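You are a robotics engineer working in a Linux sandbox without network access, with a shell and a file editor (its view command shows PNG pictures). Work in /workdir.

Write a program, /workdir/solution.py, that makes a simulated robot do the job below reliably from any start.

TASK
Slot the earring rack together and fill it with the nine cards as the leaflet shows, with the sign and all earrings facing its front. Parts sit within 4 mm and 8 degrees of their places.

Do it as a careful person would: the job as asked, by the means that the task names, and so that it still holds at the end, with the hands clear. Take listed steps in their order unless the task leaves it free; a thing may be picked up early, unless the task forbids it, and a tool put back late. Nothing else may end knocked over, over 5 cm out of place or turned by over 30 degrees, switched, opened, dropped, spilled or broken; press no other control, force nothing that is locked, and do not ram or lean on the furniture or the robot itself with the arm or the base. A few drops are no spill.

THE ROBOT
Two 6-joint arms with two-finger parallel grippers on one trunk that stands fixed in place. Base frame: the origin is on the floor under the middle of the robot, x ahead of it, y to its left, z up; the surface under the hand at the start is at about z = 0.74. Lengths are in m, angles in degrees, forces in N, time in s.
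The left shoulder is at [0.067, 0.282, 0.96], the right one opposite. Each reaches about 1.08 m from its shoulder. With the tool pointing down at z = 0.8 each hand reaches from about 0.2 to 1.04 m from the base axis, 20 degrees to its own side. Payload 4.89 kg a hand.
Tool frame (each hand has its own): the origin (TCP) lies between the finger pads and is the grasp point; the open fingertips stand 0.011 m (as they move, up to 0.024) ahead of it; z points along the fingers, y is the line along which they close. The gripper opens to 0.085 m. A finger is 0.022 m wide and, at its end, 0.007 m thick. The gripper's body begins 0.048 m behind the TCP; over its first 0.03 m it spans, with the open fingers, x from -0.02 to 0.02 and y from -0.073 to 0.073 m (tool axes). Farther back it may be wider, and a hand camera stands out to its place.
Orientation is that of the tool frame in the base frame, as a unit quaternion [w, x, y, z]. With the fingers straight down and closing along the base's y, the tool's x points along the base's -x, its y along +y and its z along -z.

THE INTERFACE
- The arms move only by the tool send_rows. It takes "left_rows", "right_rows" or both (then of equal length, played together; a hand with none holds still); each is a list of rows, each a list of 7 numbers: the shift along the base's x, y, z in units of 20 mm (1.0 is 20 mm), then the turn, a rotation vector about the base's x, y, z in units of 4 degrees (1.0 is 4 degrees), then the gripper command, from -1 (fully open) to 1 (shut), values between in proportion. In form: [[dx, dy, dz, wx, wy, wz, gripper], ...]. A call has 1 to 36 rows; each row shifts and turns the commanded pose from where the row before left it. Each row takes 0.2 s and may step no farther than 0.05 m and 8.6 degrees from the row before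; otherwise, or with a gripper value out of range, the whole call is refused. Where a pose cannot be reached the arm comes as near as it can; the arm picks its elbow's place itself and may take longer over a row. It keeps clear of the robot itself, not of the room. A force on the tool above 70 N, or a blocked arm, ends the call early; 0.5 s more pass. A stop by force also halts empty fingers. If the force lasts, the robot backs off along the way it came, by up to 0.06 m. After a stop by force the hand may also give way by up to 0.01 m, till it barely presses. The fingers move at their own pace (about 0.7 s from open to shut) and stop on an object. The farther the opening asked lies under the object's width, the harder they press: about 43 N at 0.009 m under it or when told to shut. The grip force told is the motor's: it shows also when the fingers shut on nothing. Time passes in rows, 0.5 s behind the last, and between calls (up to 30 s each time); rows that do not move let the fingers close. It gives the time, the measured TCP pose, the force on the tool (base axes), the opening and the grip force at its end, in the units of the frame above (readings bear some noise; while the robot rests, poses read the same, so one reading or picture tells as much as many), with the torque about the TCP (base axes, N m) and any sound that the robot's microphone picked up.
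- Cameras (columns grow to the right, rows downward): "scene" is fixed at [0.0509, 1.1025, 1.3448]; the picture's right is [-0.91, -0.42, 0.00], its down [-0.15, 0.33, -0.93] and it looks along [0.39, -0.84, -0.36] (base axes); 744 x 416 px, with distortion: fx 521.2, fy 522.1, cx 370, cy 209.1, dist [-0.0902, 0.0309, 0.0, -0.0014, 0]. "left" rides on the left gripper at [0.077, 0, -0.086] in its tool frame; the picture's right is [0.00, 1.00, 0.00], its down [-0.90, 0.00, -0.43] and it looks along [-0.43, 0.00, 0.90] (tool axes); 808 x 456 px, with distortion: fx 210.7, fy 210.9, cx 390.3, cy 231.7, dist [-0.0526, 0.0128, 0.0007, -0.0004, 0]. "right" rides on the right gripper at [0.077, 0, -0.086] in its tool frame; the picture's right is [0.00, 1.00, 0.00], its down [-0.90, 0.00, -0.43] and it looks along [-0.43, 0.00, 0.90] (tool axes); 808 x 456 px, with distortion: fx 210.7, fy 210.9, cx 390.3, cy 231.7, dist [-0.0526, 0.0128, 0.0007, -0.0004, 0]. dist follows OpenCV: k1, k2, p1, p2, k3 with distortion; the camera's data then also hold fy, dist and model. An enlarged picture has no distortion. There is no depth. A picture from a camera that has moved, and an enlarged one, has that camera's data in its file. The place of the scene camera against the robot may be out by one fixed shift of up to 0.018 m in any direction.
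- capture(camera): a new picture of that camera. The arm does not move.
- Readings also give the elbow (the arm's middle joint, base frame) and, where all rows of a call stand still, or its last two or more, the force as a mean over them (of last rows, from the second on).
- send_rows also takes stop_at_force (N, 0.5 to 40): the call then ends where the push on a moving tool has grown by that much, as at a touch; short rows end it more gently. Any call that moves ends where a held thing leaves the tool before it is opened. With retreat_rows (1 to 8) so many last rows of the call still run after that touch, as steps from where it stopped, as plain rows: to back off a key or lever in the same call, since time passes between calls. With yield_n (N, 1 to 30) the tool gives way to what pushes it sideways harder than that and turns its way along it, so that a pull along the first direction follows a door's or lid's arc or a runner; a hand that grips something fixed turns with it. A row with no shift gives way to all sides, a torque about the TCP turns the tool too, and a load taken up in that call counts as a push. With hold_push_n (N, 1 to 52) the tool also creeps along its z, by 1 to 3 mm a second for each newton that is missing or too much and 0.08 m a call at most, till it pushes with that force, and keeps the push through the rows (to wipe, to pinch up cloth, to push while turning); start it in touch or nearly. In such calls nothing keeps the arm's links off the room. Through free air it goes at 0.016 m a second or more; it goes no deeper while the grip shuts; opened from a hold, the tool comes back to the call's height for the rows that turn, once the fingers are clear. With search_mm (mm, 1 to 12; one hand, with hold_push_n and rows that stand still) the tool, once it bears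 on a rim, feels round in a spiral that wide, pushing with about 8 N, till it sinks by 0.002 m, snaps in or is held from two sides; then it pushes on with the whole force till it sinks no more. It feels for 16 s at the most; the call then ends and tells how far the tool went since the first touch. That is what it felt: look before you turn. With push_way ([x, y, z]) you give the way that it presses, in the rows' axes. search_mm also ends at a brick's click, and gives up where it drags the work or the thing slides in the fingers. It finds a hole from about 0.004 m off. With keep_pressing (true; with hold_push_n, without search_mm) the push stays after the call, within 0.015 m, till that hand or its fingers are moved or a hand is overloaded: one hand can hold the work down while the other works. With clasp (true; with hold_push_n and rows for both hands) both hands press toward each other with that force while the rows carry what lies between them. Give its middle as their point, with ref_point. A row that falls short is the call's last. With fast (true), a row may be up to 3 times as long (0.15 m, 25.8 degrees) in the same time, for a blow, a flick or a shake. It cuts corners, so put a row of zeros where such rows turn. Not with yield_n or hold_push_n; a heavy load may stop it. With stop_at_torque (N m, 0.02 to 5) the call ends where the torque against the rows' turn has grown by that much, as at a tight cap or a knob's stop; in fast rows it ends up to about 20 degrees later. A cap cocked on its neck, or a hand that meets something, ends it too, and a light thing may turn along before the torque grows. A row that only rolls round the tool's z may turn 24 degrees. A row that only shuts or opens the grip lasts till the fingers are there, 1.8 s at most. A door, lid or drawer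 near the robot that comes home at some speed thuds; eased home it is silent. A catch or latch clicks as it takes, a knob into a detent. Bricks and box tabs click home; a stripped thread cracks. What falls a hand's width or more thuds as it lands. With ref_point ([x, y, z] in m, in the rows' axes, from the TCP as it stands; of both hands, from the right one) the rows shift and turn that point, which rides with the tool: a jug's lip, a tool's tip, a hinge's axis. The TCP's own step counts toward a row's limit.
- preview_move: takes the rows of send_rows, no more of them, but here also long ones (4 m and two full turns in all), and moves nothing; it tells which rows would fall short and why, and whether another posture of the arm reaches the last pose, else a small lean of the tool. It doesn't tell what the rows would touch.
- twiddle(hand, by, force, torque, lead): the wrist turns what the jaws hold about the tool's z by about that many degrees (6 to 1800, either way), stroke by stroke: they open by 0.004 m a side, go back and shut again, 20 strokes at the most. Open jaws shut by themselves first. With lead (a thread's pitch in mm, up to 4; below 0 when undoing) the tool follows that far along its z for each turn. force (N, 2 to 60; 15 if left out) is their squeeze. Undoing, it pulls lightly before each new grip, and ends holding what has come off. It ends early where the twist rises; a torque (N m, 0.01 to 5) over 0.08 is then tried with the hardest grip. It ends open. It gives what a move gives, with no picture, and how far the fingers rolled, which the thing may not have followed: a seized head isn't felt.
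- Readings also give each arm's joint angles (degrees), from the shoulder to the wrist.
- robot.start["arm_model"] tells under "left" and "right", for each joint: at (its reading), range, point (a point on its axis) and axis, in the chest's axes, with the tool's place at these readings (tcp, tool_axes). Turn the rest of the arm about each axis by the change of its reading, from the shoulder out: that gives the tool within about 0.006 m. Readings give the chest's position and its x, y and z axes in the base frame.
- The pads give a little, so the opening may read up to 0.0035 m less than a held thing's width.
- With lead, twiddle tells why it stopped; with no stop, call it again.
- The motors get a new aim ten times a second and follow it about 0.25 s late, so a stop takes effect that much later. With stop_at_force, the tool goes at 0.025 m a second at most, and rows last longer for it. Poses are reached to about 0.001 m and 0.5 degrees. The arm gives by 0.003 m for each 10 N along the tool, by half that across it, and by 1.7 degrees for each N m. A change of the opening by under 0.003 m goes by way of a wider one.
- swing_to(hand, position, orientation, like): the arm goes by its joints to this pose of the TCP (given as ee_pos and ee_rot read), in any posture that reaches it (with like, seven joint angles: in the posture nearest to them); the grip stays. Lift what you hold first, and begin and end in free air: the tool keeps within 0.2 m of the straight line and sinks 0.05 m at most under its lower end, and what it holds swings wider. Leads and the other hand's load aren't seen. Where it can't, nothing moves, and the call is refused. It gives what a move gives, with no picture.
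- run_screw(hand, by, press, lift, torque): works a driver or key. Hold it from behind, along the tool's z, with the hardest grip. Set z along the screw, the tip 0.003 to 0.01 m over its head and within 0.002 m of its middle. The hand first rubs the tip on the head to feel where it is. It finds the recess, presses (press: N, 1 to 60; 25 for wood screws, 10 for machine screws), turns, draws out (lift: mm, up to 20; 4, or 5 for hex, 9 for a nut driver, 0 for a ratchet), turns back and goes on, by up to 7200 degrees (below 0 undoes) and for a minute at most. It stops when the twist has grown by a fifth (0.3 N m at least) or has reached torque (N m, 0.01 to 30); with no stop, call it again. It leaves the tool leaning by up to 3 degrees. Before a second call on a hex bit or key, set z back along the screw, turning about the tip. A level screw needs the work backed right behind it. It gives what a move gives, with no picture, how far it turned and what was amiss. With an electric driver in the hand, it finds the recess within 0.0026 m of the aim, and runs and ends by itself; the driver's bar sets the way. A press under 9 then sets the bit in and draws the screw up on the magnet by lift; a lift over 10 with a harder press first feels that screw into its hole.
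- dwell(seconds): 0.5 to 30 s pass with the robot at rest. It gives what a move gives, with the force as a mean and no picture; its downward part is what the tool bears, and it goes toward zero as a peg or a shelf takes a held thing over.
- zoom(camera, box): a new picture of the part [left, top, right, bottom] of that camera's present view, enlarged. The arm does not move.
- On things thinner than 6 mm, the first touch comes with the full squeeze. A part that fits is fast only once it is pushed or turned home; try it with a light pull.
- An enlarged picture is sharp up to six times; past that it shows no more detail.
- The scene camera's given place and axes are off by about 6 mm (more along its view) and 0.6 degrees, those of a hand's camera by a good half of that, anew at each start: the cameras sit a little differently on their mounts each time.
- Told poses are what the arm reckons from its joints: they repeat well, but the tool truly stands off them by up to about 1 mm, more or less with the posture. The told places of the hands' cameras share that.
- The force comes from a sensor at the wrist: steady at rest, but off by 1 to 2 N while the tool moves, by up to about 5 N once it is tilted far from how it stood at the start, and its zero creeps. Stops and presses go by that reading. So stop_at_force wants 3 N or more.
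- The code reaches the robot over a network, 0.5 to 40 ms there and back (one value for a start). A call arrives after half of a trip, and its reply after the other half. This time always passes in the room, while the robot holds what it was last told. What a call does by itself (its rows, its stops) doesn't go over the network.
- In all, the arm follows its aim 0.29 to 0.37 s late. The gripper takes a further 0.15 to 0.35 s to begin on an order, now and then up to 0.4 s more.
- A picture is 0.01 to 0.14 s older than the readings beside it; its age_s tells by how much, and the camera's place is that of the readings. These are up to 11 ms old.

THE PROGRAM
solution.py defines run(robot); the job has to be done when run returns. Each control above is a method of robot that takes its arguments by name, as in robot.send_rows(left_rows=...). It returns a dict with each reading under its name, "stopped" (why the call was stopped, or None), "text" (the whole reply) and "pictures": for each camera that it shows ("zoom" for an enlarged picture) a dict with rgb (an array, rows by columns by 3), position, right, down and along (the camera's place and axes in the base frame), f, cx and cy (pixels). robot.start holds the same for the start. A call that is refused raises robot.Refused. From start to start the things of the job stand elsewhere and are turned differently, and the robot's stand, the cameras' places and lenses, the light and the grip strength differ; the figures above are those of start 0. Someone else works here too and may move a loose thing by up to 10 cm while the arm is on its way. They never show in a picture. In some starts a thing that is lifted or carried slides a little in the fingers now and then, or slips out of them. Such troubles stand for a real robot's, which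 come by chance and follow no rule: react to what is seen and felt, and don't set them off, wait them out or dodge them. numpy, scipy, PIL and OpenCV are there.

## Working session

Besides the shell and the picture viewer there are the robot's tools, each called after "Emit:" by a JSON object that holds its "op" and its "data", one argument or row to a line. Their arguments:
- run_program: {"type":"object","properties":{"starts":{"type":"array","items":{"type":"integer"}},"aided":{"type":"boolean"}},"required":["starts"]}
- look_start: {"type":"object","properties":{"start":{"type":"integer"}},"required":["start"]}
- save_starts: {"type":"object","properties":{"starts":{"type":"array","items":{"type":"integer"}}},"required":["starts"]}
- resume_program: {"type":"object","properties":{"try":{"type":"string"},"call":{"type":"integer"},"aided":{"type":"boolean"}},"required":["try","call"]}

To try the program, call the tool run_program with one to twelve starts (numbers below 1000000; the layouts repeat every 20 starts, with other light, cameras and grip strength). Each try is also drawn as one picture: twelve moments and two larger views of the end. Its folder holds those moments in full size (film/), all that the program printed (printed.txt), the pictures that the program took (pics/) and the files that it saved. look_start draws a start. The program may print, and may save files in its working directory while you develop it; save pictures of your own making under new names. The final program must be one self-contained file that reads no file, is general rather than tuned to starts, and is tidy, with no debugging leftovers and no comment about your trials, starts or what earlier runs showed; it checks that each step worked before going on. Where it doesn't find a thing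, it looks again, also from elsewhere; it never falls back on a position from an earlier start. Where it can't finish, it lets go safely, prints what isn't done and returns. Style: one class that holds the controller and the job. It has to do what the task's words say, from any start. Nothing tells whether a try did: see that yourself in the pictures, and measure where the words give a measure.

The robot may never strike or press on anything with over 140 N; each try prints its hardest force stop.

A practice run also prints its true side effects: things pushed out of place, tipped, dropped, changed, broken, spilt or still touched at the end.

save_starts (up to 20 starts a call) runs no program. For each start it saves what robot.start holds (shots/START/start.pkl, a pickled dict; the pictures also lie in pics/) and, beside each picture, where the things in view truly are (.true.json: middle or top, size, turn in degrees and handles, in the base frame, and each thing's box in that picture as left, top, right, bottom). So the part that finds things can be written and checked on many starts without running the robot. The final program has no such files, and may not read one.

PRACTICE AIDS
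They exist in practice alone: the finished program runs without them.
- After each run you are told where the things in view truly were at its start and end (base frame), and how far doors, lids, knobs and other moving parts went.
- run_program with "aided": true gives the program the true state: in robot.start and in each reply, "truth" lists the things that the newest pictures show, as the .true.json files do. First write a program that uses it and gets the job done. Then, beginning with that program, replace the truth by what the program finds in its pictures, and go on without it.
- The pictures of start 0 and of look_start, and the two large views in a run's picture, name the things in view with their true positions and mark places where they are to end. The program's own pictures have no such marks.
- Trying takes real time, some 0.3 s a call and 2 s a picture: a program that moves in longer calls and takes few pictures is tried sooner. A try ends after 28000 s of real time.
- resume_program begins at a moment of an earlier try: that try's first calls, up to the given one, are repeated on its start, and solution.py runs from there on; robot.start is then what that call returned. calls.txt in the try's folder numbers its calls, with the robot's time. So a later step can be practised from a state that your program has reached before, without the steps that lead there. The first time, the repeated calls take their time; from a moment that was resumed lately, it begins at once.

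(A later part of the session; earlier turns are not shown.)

```bash
cd /workdir && ls && wc -l src/*.py && cat src/p2_find.py
```

```text
__pycache__
build.sh
exp
final.sh
pics
runs
shots
solution.py
src
src_bak_010
src_bak_015
src_bak_018
src_bak_023
src_bak_025
start0
tools
view
   120 src/dbg.py
   387 src/p0_head.py
   414 src/p1_motion.py
   178 src/p2_find.py
   243 src/p3_stock.py
   539 src/p4_job.py
  1881 total
    # ------------------------------------------------------------------ finding things by their colours

    def colours_at(self, views, points, screens=()):
        """The colours, against the table's, that these points show in these pictures."""
        found = []
        for view in views:
            columns, rows = np.rint(self.project(view, points[self.in_sight(view, points, screens)])[0]).astype(int).T
            found.append(view.colours[rows, columns] - self.table_colour[view.hand])
        return np.concatenate(found)

    def note_table(self, views):
        """Takes the table's colour from the cooler half of what one hand's pictures show of it."""
        hand = views[0].hand
        self.table_colour[hand] = np.zeros(3, np.float32)
        found = self.colours_at(views, grid(range(400, 900, 10), range(-400, 300, 10), [TABLE]))
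        self.table_colour[hand] = np.median(found[found[:, 0] < np.percentile(found[:, 0], 70)], axis=0)

    def wall(self, views, lines):
        """Of these lines on the table, from near to far, a point of the one along which it meets a wall."""
        shades = [self.colours_at(views, line)[:, 2] for line in lines]
        profile = np.array([np.median(shade) if len(shade) > 5 else np.nan for shade in shades])
        crease = np.nan_to_num(np.minimum(profile[:-8], profile[8:]) - profile[4:-4])
        return lines[3 + crease.argmax() if crease.max() > 0.1 else 0][0]

    def tint_images(self, view, tints):
        """How well each pixel fits each colour, and last where the hand leaves the view free."""
        free = np.isinf(self.depth_image(view, self.loads(view))).astype(np.float32)
        colours = view.colours - self.table_colour[view.hand]
        images = []
        for tint in tints:
            low, high = np.array(TINTS[tint], np.float32).T
            inside = np.minimum(colours - low, high - colours) / np.float32([0.1, 0.04, 0.3])
            images.append(np.clip(inside.min(axis=2) + 0.5, 0, 1) * free)
        return [*images, free]

    def candidates(self, views, thing, centre, radius, yaws, count):
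        """The likeliest poses of a thing with all that stands in it, within a square on the table, by their colours."""
        cell, group = 4.0, self.group(thing)
        rest = shift(z=thing.pose[2, 3]) @ inv(upright(thing.pose)) @ thing.pose
        probes = [(tint, weight / sum(other.kind == member.kind for other in group),
                   carry(rest @ inv(thing.pose) @ member.pose, points))
                  for member in group for tint, weight, points in PROBES[member.kind] if member is thing or weight > 0]
        border = int(max(np.linalg.norm(points[:, :2], axis=1).max() for _, _, points in probes) / cell) + 2
        size = 2 * int(radius / cell) + 1
        corner = np.array(centre[:2]) - cell * (size // 2)
        tints = sorted({tint for tint, _, _ in probes})
        images = [self.tint_images(view, tints) for view in views]
        maps = {}
        for z in {round(z) for _, _, points in probes for z in points[:, 2]}:
            plane = np.array([[cell, 0, corner[0] - cell * border], [0, cell, corner[1] - cell * border], [0, 0, z], [0, 0, 1]])
            total = 0
            for view, layers in zip(views, images):
                lens = np.array([[view.f, 0, view.centre[0]], [0, view.f, view.centre[1]], [0, 0, 1]])
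                warp = lens @ (inv(self.eye(view)) @ plane)[:3]
                cells = np.arange(size + 2 * border)
                ahead = warp[2, 0] * cells + warp[2, 1] * cells[:, None] + warp[2, 2] > 30
                flags = cv2.INTER_LINEAR | cv2.WARP_INVERSE_MAP
                total += ahead * np.float32([cv2.warpPerspective(layer, warp, ahead.shape, flags=flags) for layer in layers])
            maps[z] = dict(zip(tints, total[:-1] / (total[-1] + 0.1)))
        best, best_yaw = np.full((size, size), -9, np.float32), np.zeros((size, size))
        for yaw in yaws:
            score = np.zeros((size, size), np.float32)
            for tint, weight, points in probes:
                for x, y, z in carry(turn(z=yaw), points):
                    column, row = border + round(x / cell), border + round(y / cell)
                    score += weight / len(points) * maps[round(z)][tint][row:row + size, column:column + size]
            best_yaw[score > best] = yaw
            best = np.maximum(best, score)
        places = corner + cell * np.dstack(np.meshgrid(np.arange(size), np.arange(size)))
        half = np.abs(carry(rest, corners(thing.model))[:, :2]).max(axis=0)
        found = []
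        while len(found) < count and best.max() > 0.4:
            peak = np.unravel_index(best.argmax(), best.shape)
            pose = shift(*places[peak]) @ turn(z=best_yaw[peak])
            found.append(pose @ rest)
            offsets = np.abs((places - places[peak]) @ pose[:2, :2])
            alike = np.abs((best_yaw - best_yaw[peak] + 90) % 180 - 90) < 20
            best[np.all(offsets < half + 8, axis=2) | alike & np.all(offsets < 2 * half, axis=2)] = -9
        return found

    def search(self, views, thing, centre, radius, yaws, count=1):
        """Up to count poses for a thing: found by its colours, and borne out by its edges."""
        model = self.group_model(thing)
        fits = [self.fit(views, model, pose, (6, 6, 0.3, 0.05, 0.05, 3), (9, 9, 0, 0, 0, 5), frame=upright(pose))
                for pose in self.candidates(views, thing, centre, radius, yaws, count + 1)]
        return [fit.pose for fit in sorted(fits, key=lambda fit: -fit.match)[:count] if fit.match > 0.46]

    # ------------------------------------------------------------------ finding a part that may lie in any way

    def clues(self, view, part):
        """What a picture shows of a part: the distances to edges that nothing else explains, by direction, and to its colours."""
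        screens = self.obstacles(part)
        slopes = [np.int16(np.clip(30 * slope / view.grain, -20000, 20000)) for slope in view.slopes]
        edges = cv2.Canny(*slopes, 120, 220, L2gradient=True) > 0
        known = np.zeros(edges.shape, np.uint8)
        points = along_edges(joined(screens), 20000)[0]
        columns, rows = np.rint(self.project(view, points[self.in_sight(view, points, screens)])[0]).astype(int).T
        known[rows, columns] = 1
        scale = view.f / (self.eye(view)[2, 3] - TABLE)
        depth = self.depth_image(view, screens)
        edges &= (cv2.dilate(known, np.ones((2 * int(scale) + 3,) * 2)) == 0) & (depth > 120)
        leaflet = [screen for screen in screens if screen[0] is MODELS["leaflet"]]
        edges &= np.isinf(depth) | (depth < self.depth_image(view, leaflet))
        slope_u, slope_v = view.slopes
        doubled = np.arctan2(np.sum(-2 * slope_u * slope_v, axis=2), np.sum(slope_v ** 2 - slope_u ** 2, axis=2))
        masks = [~edges | (np.cos(doubled - 2 * np.pi * k / DIRECTIONS) < np.cos(0.6)) for k in range(DIRECTIONS)]
        tinted = self.tint_images(view, [part.name if part.kind == "card" else "any wood"])[0] > 0.4
        masks.append(~tinted & ~vivid(view.colours - self.table_colour[view.hand]))
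        distances = [cv2.distanceTransform(mask.astype(np.uint8), cv2.DIST_L2, 3) / scale for mask in masks]
        return SimpleNamespace(view=view, depth=depth, distances=distances, scale=scale)

    def likeness(self, clue, model, poses, slack):
        """How well a model at each of these poses lies on a picture's new edges, within slack, and on its own colours."""
        near = [np.maximum(1 - distance / slack, 0) for distance in clue.distances]
        layers = [layer - cv2.blur(layer, (int(8 * slack * clue.scale) | 1,) * 2) for layer in near[:-1]] + [2 * near[-1] - 2]
        layers, depth = (np.pad(images, ((0, 0), (1, 1), (1, 1))) for images in (np.float32(layers), clue.depth[None]))
        points, ways = along_edges(model, int(10 + 70 / slack))
        points = np.r_[points, within_boxes(model, 8)]
        view, scores = clue.view, []
        for some in np.array_split(poses, len(poses) // 4000 + 1):
            chunk = np.float32(inv(self.eye(view))[:3]) @ some
            x, y, z = chunk.transpose(1, 0, 2) @ np.float32(np.c_[points, np.ones(len(points))].T)
            dx, dy, dz = chunk[..., :3].transpose(1, 0, 2) @ np.float32(ways.T)
            x, y, count = x / np.maximum(z, 1), y / np.maximum(z, 1), len(ways)
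            layer = np.full(x.shape, DIRECTIONS)
            angles = np.arctan2(dy - y[:, :count] * dz, dx - x[:, :count] * dz)
            layer[:, :count] = np.rint(angles * (DIRECTIONS / np.pi)).astype(int) % DIRECTIONS
            columns, rows = (np.clip(np.float32(view.f) * a + np.float32(centre + 1.5), 0, size - 1).astype(int)
                             for a, centre, size in zip((x, y), view.centre, depth.shape[:0:-1]))
            evidence = np.where(z < depth[0, rows, columns] + slack, layers[layer, rows, columns], -0.008 * slack)
            scores.append(evidence[:, :count].mean(axis=1) + evidence[:, count:].mean(axis=1))
        return np.concatenate(scores)

    def hunt(self, views, part, centre, radius, guesses):
        """The likeliest poses of a part round a place, with their scores: many are drawn by lot, the good ones improved."""
        lot, count = self.lot, 400000
        clues = [self.clues(view, part) for view in views]
        pivot, half = shift(*middle(part.model)), extent(part.model)
        model = joined([(part.model, inv(pivot))])
        poses = np.tile(np.eye(4, dtype=np.float32), (count, 1, 1))
        for chunk in np.split(poses, 20):
            leans = np.c_[lot.uniform(-180, 180, len(chunk)), np.maximum(lot.uniform(-50, 90, len(chunk)), 0)]
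            sides = lot.choice(CUBE_TURNS, len(chunk))[:, :3, :3]
            chunk[:, :3, :3] = Rotation.from_euler("ZX", leans, degrees=True).as_matrix() @ sides
        poses[:, :2, 3] = centre[:2] + lot.uniform(-radius, radius, (count, 2))
        poses[:, 2, 3] = TABLE + np.abs(poses[:, 2, :3]) @ half + lot.choice([4, 4, 24, 110], count) * lot.uniform(0, 1, count)
        poses[:200] = lot.choice(guesses, 200) @ pivot
        levers = np.sqrt(np.sum(half ** 2) - half ** 2)
        for slack, kept, tries in ((10, count, 1), (8, 8000, 16), (6, 3000, 30), (4.5, 1000, 60),
                                   (3.5, 400, 80), (2.5, 200, 120), (2, 100, 150)):
            steps = np.tile(np.eye(4, dtype=np.float32), (tries, 1, 1))
            spread = slack * np.linspace(0, 1, tries)[:, None] * lot.normal(size=(tries, 6))
            steps[:, :3, 3], steps[:, :3, :3] = 0.7 * spread[:, :3], Rotation.from_rotvec(spread[:, 3:] / levers).as_matrix()
            trials = (poses[:kept, None] @ steps).reshape(-1, 4, 4)
            trials[:, 2, 3] = np.maximum(trials[:, 2, 3], TABLE - 2 + np.abs(trials[:, 2, :3]) @ half)
            scores = sum(self.likeness(clue, model, trials, slack) for clue in clues).reshape(-1, tries) / len(views)
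            order = np.argsort(-scores.max(axis=1))
            poses, scores = trials[order * tries + scores.argmax(axis=1)[order]], scores.max(axis=1)[order]
        apart = [k for k in range(len(poses)) if np.all(np.linalg.norm(poses[:k, :3, 3] - poses[k, :3, 3], axis=1) > 3)]
        return [(to_pose(to_six(poses[k])) @ inv(pivot), scores[k]) for k in apart[:6]]

    def facing(self, views, part, pose):
        """From 1 if the colours of a part's front show where this pose puts them to -1 if not; 0 if they are hidden."""
        found = self.colours_at(views, carry(pose, KINDS[part.kind].marks), [(part.model, pose), *self.obstacles(part)])
        return np.sum(2 * vivid(found) - 1) / max(len(found), 10)

    def best_turn(self, views, part, pose, former, trust):
        """Of the ways to turn a part over within its outline, the one that edges, colours and its former pose bear out best."""
        pivot, half = shift(*middle(part.model)), extent(part.model)
        turns = [pose @ pivot @ way @ inv(pivot) for way in CUBE_TURNS if np.allclose(np.abs(way[:3, :3]) @ half, half, atol=1)]
        fits = [self.fit(views, part.model, turned, (1, 1, 1, 2, 2, 2), None, self.obstacles(part), pose @ pivot)
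                for turned in turns]
        most = max(fit.samples for fit in fits) + 1
        merits = [(fit.match - 0.4) * fit.samples / most + 0.3 * self.facing(views, part, fit.pose)
                  + trust * np.sum(fit.pose[:3, :3] * former[:3, :3]) for fit in fits]
        self.note("TURNS", np.array(merits), np.array([fit.match for fit in fits]))
        return fits[int(np.argmax(merits))]
```

```bash
cd /workdir && cat src/p0_head.py src/p1_motion.py
```

```text
"""Slots the earring rack together and fills it with the nine cards, as its leaflet shows.

Lengths are in millimetres and angles in degrees; a pose is a 4 x 4 matrix in the robot's base frame.
Every part has its own frame: x along the rack's width, y towards its back, z up.
"""
import itertools
from types import SimpleNamespace

import cv2
import numpy as np
from scipy.optimize import least_squares
from scipy.spatial.transform import Rotation


def shift(x=0.0, y=0.0, z=0.0):
    pose = np.eye(4)
    pose[:3, 3] = x, y, z
    return pose


def turn(x=0.0, y=0.0, z=0.0):
    """The pose that turns by this rotation vector."""
    pose = np.eye(4)
    pose[:3, :3] = Rotation.from_rotvec([x, y, z], degrees=True).as_matrix()
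    return pose


def to_pose(six):
    """The pose for a shift followed by a rotation vector."""
    return shift(*six[:3]) @ turn(*six[3:])


def to_six(pose):
    return np.r_[pose[:3, 3], Rotation.from_matrix(pose[:3, :3]).as_rotvec(degrees=True)]


def inv(pose):
    return np.linalg.inv(pose)


def carry(pose, points):
    """Points of a pose's own frame, in the frame that the pose is given in."""
    return np.asarray(points, float) @ pose[:3, :3].T + pose[:3, 3]


def unit(vector):
    return vector / np.maximum(np.linalg.norm(vector, axis=-1, keepdims=True), 1e-9)


def heading(pose):
    return np.degrees(np.arctan2(pose[1, 0], pose[0, 0]))


def upright(pose):
    """A pose with nothing left of its turn but its heading."""
    return shift(*pose[:3, 3]) @ turn(z=heading(pose))


def stance(pose):
    """A pose without the slight lean that a part has in its slot."""
    return upright(pose) if pose[2, 2] > np.cos(np.radians(3.5)) else pose


def grid(xs, ys, zs):
    return np.array(list(itertools.product(xs, ys, zs)), float).reshape(-1, 3)


def rectangle(half_x, half_y, z, x=0.0, y=0.0):
    return np.array([[x + i * half_x, y + j * half_y, z] for i, j in ((-1, -1), (1, -1), (1, 1), (-1, 1))])


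def rim(half_x, half_y, z):
    """Points some 20 mm apart round a rectangle."""
    xs, ys = (np.linspace(-half, half, int(half / 10) + 2) for half in (half_x, half_y))
    return np.r_[grid(xs, (-half_y, half_y), [z]), grid((-half_x, half_x), ys[1:-1], [z])]


def loft(first, second, first_cap, second_cap):
    """Edges (both ends and the normals of both faces) of the walls between two polygons."""
    ahead = np.roll(first, -1, axis=0)
    walls = unit(np.cross(ahead - first, second - first))
    edges = []
    for k, wall in enumerate(walls):
        edges.append([first[k], ahead[k], wall, first_cap])
        edges.append([second[k], second[(k + 1) % len(walls)], wall, second_cap])
        edges.append([first[k], second[k], wall, walls[k - 1]])
    return np.array(edges, float)


def block(half_x, half_y, low, high):
    """Edges of an upright box."""
    return loft(rectangle(half_x, half_y, low), rectangle(half_x, half_y, high), (0, 0, -1), (0, 0, 1))


def flat(half_x, half_y, z, x, y):
    """Edges of a rectangle on a face that looks up."""
    ends = rectangle(half_x, half_y, z, x, y)
    return np.array([[a, b, (0, 0, 1), (0, 0, 1)] for a, b in zip(ends, np.roll(ends, -1, axis=0))], float)


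def slot(half_x, half_y, top, chamfer, x=0.0, y=0.0):
    """Edges of the chamfered mouth of a slot."""
    mouth = rectangle(half_x + chamfer, half_y + chamfer, top, x, y)
    throat = rectangle(half_x, half_y, top - chamfer, x, y)
    edges = loft(mouth, throat, (0, 0, 1), (0, 0, 0))
    return edges[np.arange(len(edges)) % 3 != 2]


def shape(edges, boxes):
    """A model: the edges that a picture may show, and boxes (low and high corner) that fill it."""
    low, high = np.array(boxes, float).reshape(-1, 2, 3).transpose(1, 0, 2)
    return SimpleNamespace(edges=np.concatenate([np.zeros((0, 4, 3)), *edges]), centres=(low + high) / 2,
                           halves=np.abs(high - low) / 2, axes=np.tile(np.eye(3), (len(low), 1, 1)))


def solid(half_x, half_y, low, high, slots=()):
    return shape([block(half_x, half_y, low, high), *slots], [(-half_x, -half_y, low, half_x, half_y, high)])


def joined(members):
    """One model from pairs of a model and its pose."""
    columns = [(np.concatenate([carry(pose, model.edges[:, :2]), model.edges[:, 2:] @ pose[:3, :3].T], axis=1),
                carry(pose, model.centres), model.halves, model.axes @ pose[:3, :3].T)
               for model, pose in [(shape([], []), shift()), *members]]
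    edges, centres, halves, axes = (np.concatenate(column) for column in zip(*columns))
    return SimpleNamespace(edges=edges, centres=centres, halves=halves, axes=axes)


def gap(first, second):
    """A lower bound, up to 30 mm, of the distance between two models."""
    offsets = first.centres[:, None] - second.centres
    outside = np.abs(np.einsum("jkl,ijl->ijk", second.axes, offsets)) - second.halves
    i, j = np.nonzero(outside.max(axis=2) - np.linalg.norm(first.halves, axis=1)[:, None] < 30)
    a, b = first.axes[i], second.axes[j]
    ways = unit(np.concatenate([a, b, np.cross(a[:, :, None], b[:, None]).reshape(-1, 9, 3)], axis=1))
    extents = sum(np.einsum("pwk,pk->pw", np.abs(ways @ axes.transpose(0, 2, 1)), halves)
                  for axes, halves in ((a, first.halves[i]), (b, second.halves[j])))
    return (np.abs(np.einsum("pwk,pk->pw", ways, offsets[i, j])) - extents).max(axis=1).min(initial=30)


def corners(model):
    signs = grid((-1, 1), (-1, 1), (-1, 1))
    return (model.centres[:, None] + (signs * model.halves[:, None]) @ model.axes).reshape(-1, 3)


def middle(model):
    """The middle of the box round a model's edges."""
    ends = model.edges[:, :2].reshape(-1, 3)
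    return (ends.min(axis=0) + ends.max(axis=0)) / 2


def extent(model):
    """Half the size of the box round a model's edges."""
    return model.edges[:, :2].reshape(-1, 3).max(axis=0) - middle(model)


def along_edges(model, count):
    """Points spread evenly over a model's edges, and the edges' directions there."""
    ways = model.edges[:, 1] - model.edges[:, 0]
    lengths = np.r_[0, np.cumsum(np.linalg.norm(ways, axis=1))]
    edge, shares = np.divmod(np.interp((np.arange(count) + 0.3) * lengths[-1] / count, lengths, np.arange(len(lengths))), 1)
    return model.edges[edge.astype(int), 0] + shares[:, None] * ways[edge.astype(int)], unit(ways[edge.astype(int)])


def within_boxes(model, count):
    """Points spread over a model's inside."""
    points = (corners(model).reshape(-1, 8, 3) + model.centres[:, None]).reshape(-1, 3) / 2
    areas = np.cumsum(np.repeat(model.halves.prod(axis=1) / model.halves.min(axis=1), 8))
    return points[np.searchsorted(areas, (np.arange(count) + 0.5) * areas[-1] / count)]


def vivid(colours):
    """Whether these colours stand out from all greys, woods and browns."""
    return np.abs(colours[..., 1] - colours[..., 0] / 7) > 0.13


def fingertip(opening):
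    """How far the fingertips stand ahead of the tool's origin."""
    return 11 + 13 * np.sqrt(max(1 - (opening / OPEN) ** 2, 0))


def hand_shape(opening, with_camera=True):
    """Boxes round a gripper, in its tool frame."""
    half, tip = opening / 2, fingertip(opening)
    boxes = [(-21, -45, -95, 21, 45, -46), (-31, -45, -95, 31, 45, -78),
             (-43, -50, -190, 43, 50, -86), (-58, -58, -300, 58, 58, -190)]
    boxes += [(30, -20, -139, 104, 20, -80)] * with_camera
    for side in (-1, 1):
        for x, inner, outer, back, front in (
                (11.5, -0.3, half + 9, tip - 15, tip), (12, -0.3, half + 13, tip - 42, tip - 15),
                (20, -3, half + 33, -48, tip - 37), (20, -12, 0.7 * half + 48, -95, tip - 57),
                (20, -12, 0.3 * half + 64, -95, tip - 70)):
            boxes.append((-x, side * max(half + inner, min(half - 0.3, 6)), back, x, side * outer, front))
    return shape([], boxes)


def corner_shape(ahead, right):
    """The table and the two walls behind it."""
    return shape([], [(200, -900, TABLE - 40, 1400, 900, TABLE), (ahead, -900, 0, 1400, 900, 2000),
                      (-900, -1400, 0, 1400, right, 2000)])


def pointing(x, y, z, yaw=0.0, tilt=0.0):
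    """A tool that points down, its camera on the side of -x; tilted away from that side, then turned about z."""
    return shift(x, y, z) @ turn(z=yaw) @ turn(y=180 - tilt)


def on_tiptoe(tool):
    """A tool's pose, shifted so that the lowest part of its shut fingertips lies at the origin."""
    tips = carry(tool, FINGERTIPS)
    return shift(*-tips[tips[:, 2] < tips[:, 2].min() + 0.1].mean(axis=0)) @ tool


def grasps(width, opening, spots, yaws, tilts):
    """Ways to hold an upright part from above: at spots (cost, and where the fingertips go), with tilts (cost, angle)."""
    return [SimpleNamespace(cost=cost + more, pose=pointing(*spot, yaw, tilt) @ shift(z=-24),
                            width=width, opening=opening, shut=0)
            for cost, *spot in spots for yaw in yaws for more, tilt in tilts]


def pinches(model, axis, width, opening, spots, depth, cost=0, shut=0):
    """Ways to hold a part from any side: the fingers close along one of its axes, their tips this deep past a spot."""
    frame = {"x": turn(z=90), "y": shift(), "z": turn(x=90)}[axis]
    poses = [shift(*spot) @ frame @ turn(y=angle) @ turn(z=flip) @ shift(z=depth - fingertip(width))
             for spot in spots for angle in range(0, 360, 15) for flip in (0, 180)]
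    return [SimpleNamespace(cost=cost, pose=pose, width=width, opening=opening, shut=shut)
            for pose in poses if gap(joined([(hand_shape(width + 1), pose)]), model) > 0]


def earring_pinches():
    """Ways to hold a card by both its earrings, with the fingertips, or their corners, just clear of its face."""
    poses = [(lean, shift(0, -0.9, 26) @ turn(x=lean - 90) @ turn(z=flip) @ shift(-11 * np.sign(lean * flip), 0, -fingertip(32)))
             for lean in (0, 32, -32, 45, -45) for flip in (90, -90)]
    return [SimpleNamespace(cost=4 + abs(lean) / 3, pose=pose, width=32, opening=39, shut=26) for lean, pose in poses]


def panel_shape():
    """A stepped side panel, with three notches for the rails and one for the sign."""
    outline, boxes, front = [(-70, 0)], [], -70
    for y, floor in STEPS:
        back = min(y + 20, 50)
        outline += [(front, floor + 6), (y - 12.5, floor + 6), (y - 11.3, floor + 4.8), (y - 11.3, floor),
                    (y + 11.3, floor), (y + 11.3, floor + 4.8), (y + 12.5, floor + 6), (back, floor + 6)]
        boxes += [(front, 0, 70, floor), (front, 0, y - 11.6, floor + 5.6), (y + 11.6, 0, 70, floor + 5.6)]
        front = back
    outline += [(50, 200), (56.5, 200), (57.7, 198.8), (57.7, 178), (62.3, 178), (62.3, 198.8), (63.5, 200),
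                (70, 200), (70, 0)]
    boxes += [(50, 0, 70, 178), (50, 0, 57.4, 199.6), (62.6, 0, 70, 199.6)]
    right, left = (np.array([(x, y, z) for y, z in outline]) for x in (4.5, -4.5))
    return shape([loft(right, left, (1, 0, 0), (-1, 0, 0))], [(-4.5, a, b, 4.5, c, d) for a, b, c, d in boxes])


def notched(half_y, height, depth, slots=()):
    """A bar as wide as the rack, with a notch in its underside for each panel."""
    outline = [(-112, 0)]
    for x in PANEL_XS:
        outline += [(x - 4.8, 0), (x - 4.8, depth), (x + 4.8, depth), (x + 4.8, 0)]
    outline += [(112, 0), (112, height), (-112, height)]
    front, back = (np.array([(x, y, z) for x, z in outline], float) for y in (-half_y, half_y))
    spans = ((-112, -89.8), (-80.2, 80.2), (89.8, 112))
    boxes = [(-112, -half_y, depth, 112, half_y, height - 1.7 * bool(slots))]
    return shape([loft(front, back, (0, -1, 0), (0, 1, 0)), *slots],
                 boxes + [(a, -half_y, 0, b, half_y, depth) for a, b in spans])


TABLE = 740.0
OPEN = 85.3
PANEL_XS = (-85.0, 85.0)
STEPS = ((-48.0, 30.0), (-8.0, 60.0), (32.0, 90.0))    # middle and floor of a panel's notches
SLOT_XS = (-64.0, 0.0, 64.0)
TRAY_SLOTS = grid((-72, 0, 72), (-40, 0, 40), [0])

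# The origin is the middle of the underside; the base's lies on the level of its slots' floors.
BASE = shape([block(115, 80, -6, 12), flat(30, 4, 12.3, 0, -72)] + [slot(4.8, 70.3, 12, 1.2, x) for x in PANEL_XS],
             [(-115, -80, -6, 115, 80, 10.6)])
PANEL = panel_shape()
RAIL = notched(11, 23, 5, [slot(23.05, 0.9, 23, 1.5, x) for x in SLOT_XS])
CARD = shape([block(22.5, 0.7, 0, 64)], [(-22.5, -0.7, 0, 22.5, 0.7, 64)]
             + [(x - 5, -5.1, 16, x + 5, -0.7, 38) for x in (-11, 11)])
SIGN = notched(2, 46, 6)
MODELS = {"base": BASE, "panel": PANEL, "rail": RAIL, "card": CARD, "sign": SIGN,
          "card holder": solid(105, 58.5, -6, 10, [flat(23.1, 1.1, 10, x, y) for x, y, _ in TRAY_SLOTS]),
          "panel holder": solid(55, 78, -6, 10, [slot(4.8, 70.3, 10, 1.2, x) for x in (-27, 27)]),
          "sign holder": solid(125, 25, -6, 10, [flat(112.6, 2.4, 10, 0, 0)]),
          "leaflet": joined([(solid(215, 1, 0, 308), turn(x=-30))])}
SAG = turn(x=2)    # a card leans forward in its slot under its earrings' weight
CARD_DEPTH = 11.0
HOVER = 32.0    # height over its seat's mouth to which a part is carried

RELEASE = 10.0    # by how much the fingers open to let a part go
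STAND_OFF = 120.0    # how far a hand stays back while the other one travels
SEESAW = 34.0    # the angle at which a face-down card rests on one earring and one edge
RAISED = 40.0    # the angle to which it is then lifted by its other edge
TOLERANCE = (3, 3, 4, 5, 4, 4)    # how far a part may be seen to stand off its seat
LENGTHWISE = (36, 0, 0, 0, 0, 0)    # a search along a part, the way in which its long edges tell nothing
SKIMS = (1.8, 19.3)    # heights at which fingertips pass just over the table, and over the base and the holders

# How shut fingers may stand to press an edge at +x down (leaning away from the card), and to push towards +x (with a cost).
FINGERTIPS = grid((-11, 11), (-7, 7), [24])    # the corners of the shut fingers' ends
PRESSERS = [turn(z=swing) @ turn(y=42) @ pointing(0, 0, 0, yaw) for swing in range(-90, 91, 30) for yaw in (0, 90, 180, 270)]
PRESSERS += [turn(y=3) @ pointing(0, 0, 0, yaw) for yaw in (0, 180)]
PUSHERS = [(abs(aside) + abs(back) / 2 + {0: 10, 90: 0}.get(yaw % 180, 30),
            on_tiptoe(turn(x=aside) @ turn(y=back) @ pointing(0, 0, 0, yaw)))
           for yaw in range(0, 360, 45) for aside in (0, 15, -15, 30, -30) for back in (0, 18, 36, -18)
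           if yaw % 90 == 0 or not aside + back]

# For each kind of part: how far it is lifted out, how deep it goes in, where its front is vividly coloured, the
# ways to hold it for putting it in, and further ways to take it up when it has fallen.
SLIGHT_TILTS = [(abs(tilt) / 5, tilt) for tilt in (0, 10, -10, 20, -20)]
KINDS = {
    "panel": SimpleNamespace(
        lift=45, depth=12, marks=grid([], [], []),
        grasps=grasps(9, 30, [(0, 0, -6, 33), (3, 0, 34, 63), (4, 0, -46, 18)], [90],
                      [(abs(tilt - 15) / 8, tilt) for tilt in range(5, 60, 10)])
        + grasps(9, 30, [(8, 0, 60, 166)], (90, -90), [(abs(tilt) / 8, tilt) for tilt in range(-30, 31, 15)]),
< truncated lines 316-567 >
...  inward = np.degrees(np.arctan2(*(SHOULDER[hand] - pose[:3, 3])[1::-1]))
        steps = [np.array([0, 0, 15])] + [carry(turn(z=inward + swing), step) for step in ([6, 0, 15], [13, 0, 12], [18, 0, 4])
                                          for swing in (0, 35, -35, 70, -70)]
        poses = [pose]
        while poses[-1][2, 3] < 1190:
            stretch = max(self.posture(hand, poses[-1][:3, 3], pose[:3, 2]).span, 803)
            trials = ([shift(*(share * step)) @ poses[-1] for share in (0.5, 1)] for step in steps)
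            way = next((way for way in trials if self.reaches(hand, way[1], stretch)
                        and self.room(hand, way, outline, scenery) > margin), None)
            if way is None:
                break
            poses.append(way[1])
        return poses

    def route(self, hand, start, goal, outline, scenery):
        """Poses a row apart along the lowest free way up, across and down again; None if there is none."""
        ascents = [self.climb(hand, pose, outline, scenery) for pose in (start, goal)]
        for margin, height in itertools.product((18, 7), np.arange(min(start[2, 3], goal[2, 3]), 1220, 30)):
            up, down = (poses[:1 + sum(pose[2, 3] < height for pose in poses)] for poses in ascents)
            if self.room(hand, [up[-1], *self.between(hand, up[-1], down[-1], 24)], outline, scenery) > margin:
                return up + self.between(hand, up[-1], down[-1], 2.5 * margin) + down[::-1] + [goal]
        return None

    def accessible(self, hand, goal, outline):
        """Whether a hand can come to goal while the other one is parked."""
        other = self.keep_out(OTHER[hand], self.parking(OTHER[hand]))
        return (self.room(hand, [goal], outline, other) > 20
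                and self.route(hand, self.parking(hand), goal, outline, joined([(self.scenery(), shift()), (other, shift())])))

    def pass_by(self, hand, goal):
        """Takes a hand to goal by a free way past the other arm, feeling along where it is tight; tells whether there is one."""
        if np.allclose(self.aim[hand], goal):
            return True
        outline, other = self.outline(hand), self.keep_out(OTHER[hand])
        if self.room(hand, [goal], outline, other) < 20:
            return False
        scenery = joined([(self.scenery(), shift()), (other, shift())])
        poses = self.route(hand, self.aim[hand], goal, outline, scenery) or []
        for tight, stretch in itertools.groupby(poses, lambda pose: self.room(hand, [pose], outline, scenery) < 7):
            self.follow(hand, list(stretch), **{"stop_at_force": 10} if tight else {})
        return bool(poses)

    def make_way(self, hand, goal):
        """Takes a hand to goal, if need be after the arms have withdrawn; tells whether there is a way."""
        for idle in (OTHER[hand], hand, OTHER[hand]):
            if self.pass_by(hand, goal):
                return True
            self.pass_by(idle, self.parking(idle))
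        return self.pass_by(hand, goal)

    def travel(self, hand, goal):
        if not self.make_way(hand, goal):
            raise Setback("the %s hand has no free way" % hand)

    @staticmethod
    def parking(hand):
        return pointing(350, 350 * SIDE[hand], 1100)

    def park(self, hand):
        self.travel(hand, self.parking(hand))

    # ------------------------------------------------------------------ cameras

    @staticmethod
    def camera_pose(picture):
        pose = shift(*(1000 * np.asarray(picture["position"])))
        axes = np.c_[picture["right"], picture["down"], picture["along"]]
        pose[:3, :3] = Rotation.from_matrix(axes).as_matrix()
        return pose

    def note_camera(self, hand, picture):
        """Learns by how much a hand's told pose differs from the one that its camera's told pose implies."""
        self.bias[hand] += (self.camera_pose(picture) @ inv(CAMERA) - self.tool(hand))[:3, 3]

    def picture(self, hand, points=None, margin=8):
        """An enlarged picture of the hand's camera that takes in these points, or all that the hand leaves free."""
        lens = self.lens[hand]
        height, width = lens["rgb"].shape[:2]
        low, high = np.array([0.11 * width, 0]), np.array([0.86 * width, 0.75 * height])
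        if points is not None:
            seen = carry(inv(self.tool(hand) @ CAMERA @ self.mount[hand]), points)
            seen[:, 2] = np.maximum(seen[:, 2], 0.3 * np.linalg.norm(seen[:, :2], axis=1) + 1)
            matrix = np.array([[lens["f"], 0, lens["cx"]], [0, lens["fy"], lens["cy"]], [0, 0, 1]])
            pixels = cv2.projectPoints(seen, np.zeros(3), np.zeros(3), matrix, lens["dist"])[0][:, 0]
            low = np.clip(pixels.min(axis=0) - margin, 0, [width - 20, height - 20])
            high = np.clip(pixels.max(axis=0) + margin, low + 20, [width, height])
        size = np.array([width, height]) * max(*((high - low) / [width, height]), 1 / 6)
        low = np.clip((low + high - size) / 2, 0, [width, height] - size)
        zoomed = self.robot.zoom(camera=hand, box=[int(v) for v in (*low, *(low + size))])["pictures"]["zoom"]
        self.note_camera(hand, zoomed)
        return self.prepared(hand, zoomed, {side: (self.tool(side), self.opening(side)) for side in SIDE})

    def prepared(self, hand, picture, hands):
        """A view: a picture with its slopes, its colours, its camera's pose and the hands that may hide things in it."""
        smooth = cv2.GaussianBlur(np.sqrt(picture["rgb"].astype(np.float32) + 8), (0, 0), 0.8)
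        slopes = [cv2.Sobel(smooth, cv2.CV_32F, *order, scale=0.125) for order in ((1, 0), (0, 1))]
        red, green, blue = np.log(cv2.GaussianBlur(picture["rgb"].astype(np.float32), (0, 0), 0.7) + 6).transpose(2, 0, 1)
        told = self.camera_pose(picture)
        outlines = joined([(hand_shape(opening, side != hand), tool) for side, (tool, opening) in hands.items()]
                          + [(self.arm_shape(OTHER[hand], hands[OTHER[hand]][0]), shift())])
        outlines.halves += [0.7, 0, 1.5]
        return SimpleNamespace(hand=hand, rgb=picture["rgb"], slopes=slopes, f=picture["f"], told=told, hands=outlines,
                               tools={side: tool for side, (tool, _) in hands.items()},
                               colours=np.dstack([red - blue, green - (red + blue) / 2, green]),
                               centre=np.array([picture["cx"], picture["cy"]]),
                               grain=max(float(np.median(np.linalg.norm(slopes[0], axis=2))), 0.015))

    def eye(self, view):
        """The calibrated pose of a view's camera."""
        return view.told @ self.mount[view.hand]

    def project(self, view, points):
        """Pixels and depths of points."""
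        seen = carry(inv(self.eye(view)), points)
        return view.centre + view.f * seen[..., :2] / np.maximum(seen[..., 2:], 1.0), seen[..., 2]

    def free_run(self, view, points, screens):
        """The share of the way from the camera to each point at which a hand or a screen (model, pose) is met."""
        eye, boxes = self.eye(view)[:3, 3], joined([(view.hands, shift()), *screens])
        eyes = np.einsum("bkl,bl->bk", boxes.axes, eye - boxes.centres)
        rays = ((points - eye) @ boxes.axes.reshape(-1, 3).T).reshape(-1, len(eyes), 3) + 1e-9
        first, second = (0.1 - boxes.halves - eyes) / rays, (boxes.halves - 0.1 - eyes) / rays
        enter, leave = np.minimum(first, second).max(axis=2), np.maximum(first, second).min(axis=2)
        return np.where((enter < leave) & (leave > 0), enter, np.inf).min(axis=1)

    def in_sight(self, view, points, screens=()):
        """Which points lie in the picture with neither a hand nor one of the screens before them."""
        pixels, depths = self.project(view, points)
        clear = (depths > 20) & np.all((pixels > 4) & (pixels < np.array(view.rgb.shape[1::-1]) - 5), axis=1)
        clear[clear] = self.free_run(view, points[clear], screens) >= 1
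        return clear

    def depth_image(self, view, screens):
        """For each pixel, the depth of the nearest hand or screen."""
        height, width = view.rgb.shape[:2]
        pixels = np.dstack(np.meshgrid(np.arange(2, width, 4), np.arange(2, height, 4)))
        rays = np.dstack([(pixels - view.centre) / view.f, np.ones(pixels.shape[:2])])
        depths = np.float32([self.free_run(view, carry(self.eye(view), row), screens) for row in rays])
        return cv2.resize(depths, (width, height), interpolation=cv2.INTER_NEAREST)

    # ------------------------------------------------------------------ fitting models to pictures

    def edge_samples(self, view, model, pose, frame, screens, span):
        """Along the visible edges: the edge strength across each, and how a move of frame shifts it (pixels)."""
        ends = carry(pose, model.edges[:, :2])
        eye = self.eye(view)[:3, 3]
        facing = np.einsum("ikj,ij->ik", model.edges[:, 2:] @ pose[:3, :3].T, unit(eye - ends.mean(axis=1)))
        ends = ends[facing.max(axis=1) > 0.02]
        ways = ends[:, 1] - ends[:, 0]
        rays = ends.mean(axis=1) - eye
        lengths = view.f * np.linalg.norm(np.cross(ways, unit(rays)), axis=1) / np.linalg.norm(rays, axis=1)
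        counts = np.where(lengths < 5, 0, np.clip(np.sqrt(lengths * 0.9), 1, 60)).astype(int)
        edge = np.repeat(np.arange(len(ends)), counts)
        shares = (np.arange(len(edge)) - np.repeat(np.cumsum(counts) - counts, counts) + 1) / (counts[edge] + 1)
        points = ends[edge, 0] + shares[:, None] * ways[edge]
        clear = self.in_sight(view, points, [(model, pose), *screens])
        points, ways = points[clear], unit(ways[edge[clear]])
        if not len(points):
            return np.zeros((0, 2 * span + 1)), np.zeros((0, 6))
        pixels = self.project(view, points)[0]
        along = unit(self.project(view, points + 0.1 * ways)[0] - pixels)
        across = along[:, ::-1] * [-1, 1]
        moves = [*frame[:3, :3].T, *(np.radians(np.cross(axis, points - frame[:3, 3])) for axis in frame[:3, :3].T)]
        rates = np.stack([np.sum((self.project(view, points + 0.01 * move)[0] - pixels) * across, axis=1) / 0.01
                          for move in moves], axis=1)
        line = pixels[:, None] + np.arange(-span, span + 1)[:, None] * across[:, None]
        slope_u, slope_v = (sum(cv2.remap(slope, (line + k * along[:, None]).astype(np.float32), None, cv2.INTER_LINEAR)
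                                for k in (-2, 0, 2)) / 3 for slope in view.slopes)
        normal, tangent = (np.linalg.norm(slope_u * way[:, 0, None, None] + slope_v * way[:, 1, None, None], axis=2)
                           for way in (across, along))
        return np.maximum(normal - 0.7 * tangent, 0) / view.grain, rates

    def sweep(self, views, model, pose, frame, screens, ranges):
        """The move of frame, within these ranges of its six freedoms, that lays the model best on the pictures' edges."""
        free = np.flatnonzero(ranges)
        ranges = np.asarray(ranges, float)[free]
        trials = np.array(list(itertools.product(np.linspace(-1, 1, {1: 61, 2: 41}.get(len(free), 25)), repeat=len(free))))
        scores = np.zeros(len(trials))
        for view in views:
            rates = self.edge_samples(view, model, pose, frame, screens, 1)[1][:, free] * ranges
            if not len(rates):
                continue
            widest = np.abs(rates).sum(axis=1)
            span = int(min(widest.max(), 250)) + 2
            strength = self.edge_samples(view, model, pose, frame, screens, span)[0]
            blur = max(float(np.median(widest)) / 30, 0.7)
            peak = cv2.dilate(strength, np.ones((1, 2 * int(blur) + 1))) >= cv2.dilate(strength, np.ones((1, 2 * int(blur) + 3)))
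            evidence = cv2.dilate(strength / (strength + 5), np.ones((1, 2 * int(blur) + 1))) * peak
            evidence = cv2.GaussianBlur(evidence, (2 * int(3 * blur) + 1, 1), blur).astype(np.float32)
            for chunk in range(0, len(rates), 200):
                places = np.clip(np.rint(rates[chunk:chunk + 200] @ trials.T).astype(int) + span, 0, 2 * span)
                scores += np.take_along_axis(evidence[chunk:chunk + 200], places, axis=1).sum(axis=0)
        best = np.zeros(6)
        best[free] = trials[np.argmax(scores * (1 - 0.01 * np.sum(trials ** 2, axis=1)))] * ranges
        return best

    def fit(self, views, model, pose, spread, search=None, screens=(), frame=None):
        """Fits a model to pictures. Spread and search are in the six freedoms of frame (by default the model's)."""
        frame = pose if frame is None else frame
        local, moved = inv(frame) @ pose, np.zeros(6)
        if search is not None:
            for share in (1.0, 0.2):
                moved += self.sweep(views, model, frame @ to_pose(moved) @ local, frame @ to_pose(moved), screens,
                                    share * np.array(search))
        prior = 1 / np.square(spread)
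        for window in (2.5, 2.0, 1.5, 1.2, 1.0, 1.0):
            now = frame @ to_pose(moved)
            samples = [self.edge_samples(view, model, now @ local, now, screens, 7) for view in views]
            strength, rates = (np.concatenate(column) for column in zip(*samples))
            inner, offsets = strength[:, 1:-1], np.arange(-6, 7)
            peaks = (inner > strength[:, :-2]) & (inner >= strength[:, 2:]) & (inner > 2)
            merit = peaks * inner / (inner + 5) * np.exp(-0.5 * (offsets / (1.5 * window)) ** 2)
            rows, best = np.arange(len(merit)), merit.argmax(axis=1)
            before, top, after = (strength[rows, best + k] for k in range(3))
            gaps = offsets[best] + 0.5 * (after - before) / np.maximum(2 * top - before - after, 1e-6)
            trust = peaks[rows, best] * top / (top + 5)
            step = np.zeros(6)
            for _ in range(4):
                weights = trust / (1 + ((gaps - rates @ step) / (0.6 * window)) ** 2) ** 2 / 0.7 ** 2
                information = rates.T @ (weights[:, None] * rates)
                step = np.linalg.solve(information + np.diag(prior), rates.T @ (weights * gaps) - prior * moved)
            moved = to_six(to_pose(moved) @ to_pose(step))
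        matched = (trust > 0.35) & (np.abs(gaps - rates @ step) < 1.3)
        return SimpleNamespace(pose=frame @ to_pose(moved) @ local, moved=moved, information=information,
                               match=matched.sum() / max(len(matched), 12), samples=len(matched))

    def fit_warily(self, views, model, pose, spread, searches, screens, frame):
        """Like fit with the first of these searches, but it takes what a later one finds if that is clearly better."""
        best = self.fit(views, model, pose, spread, searches[0], screens, frame)
        for search in searches[1:]:
            if best.match < 0.88:
                wider = self.fit(views, model, pose, spread, search, screens, frame)
                best = wider if wider.match > best.match + 0.07 else best
        return best
```

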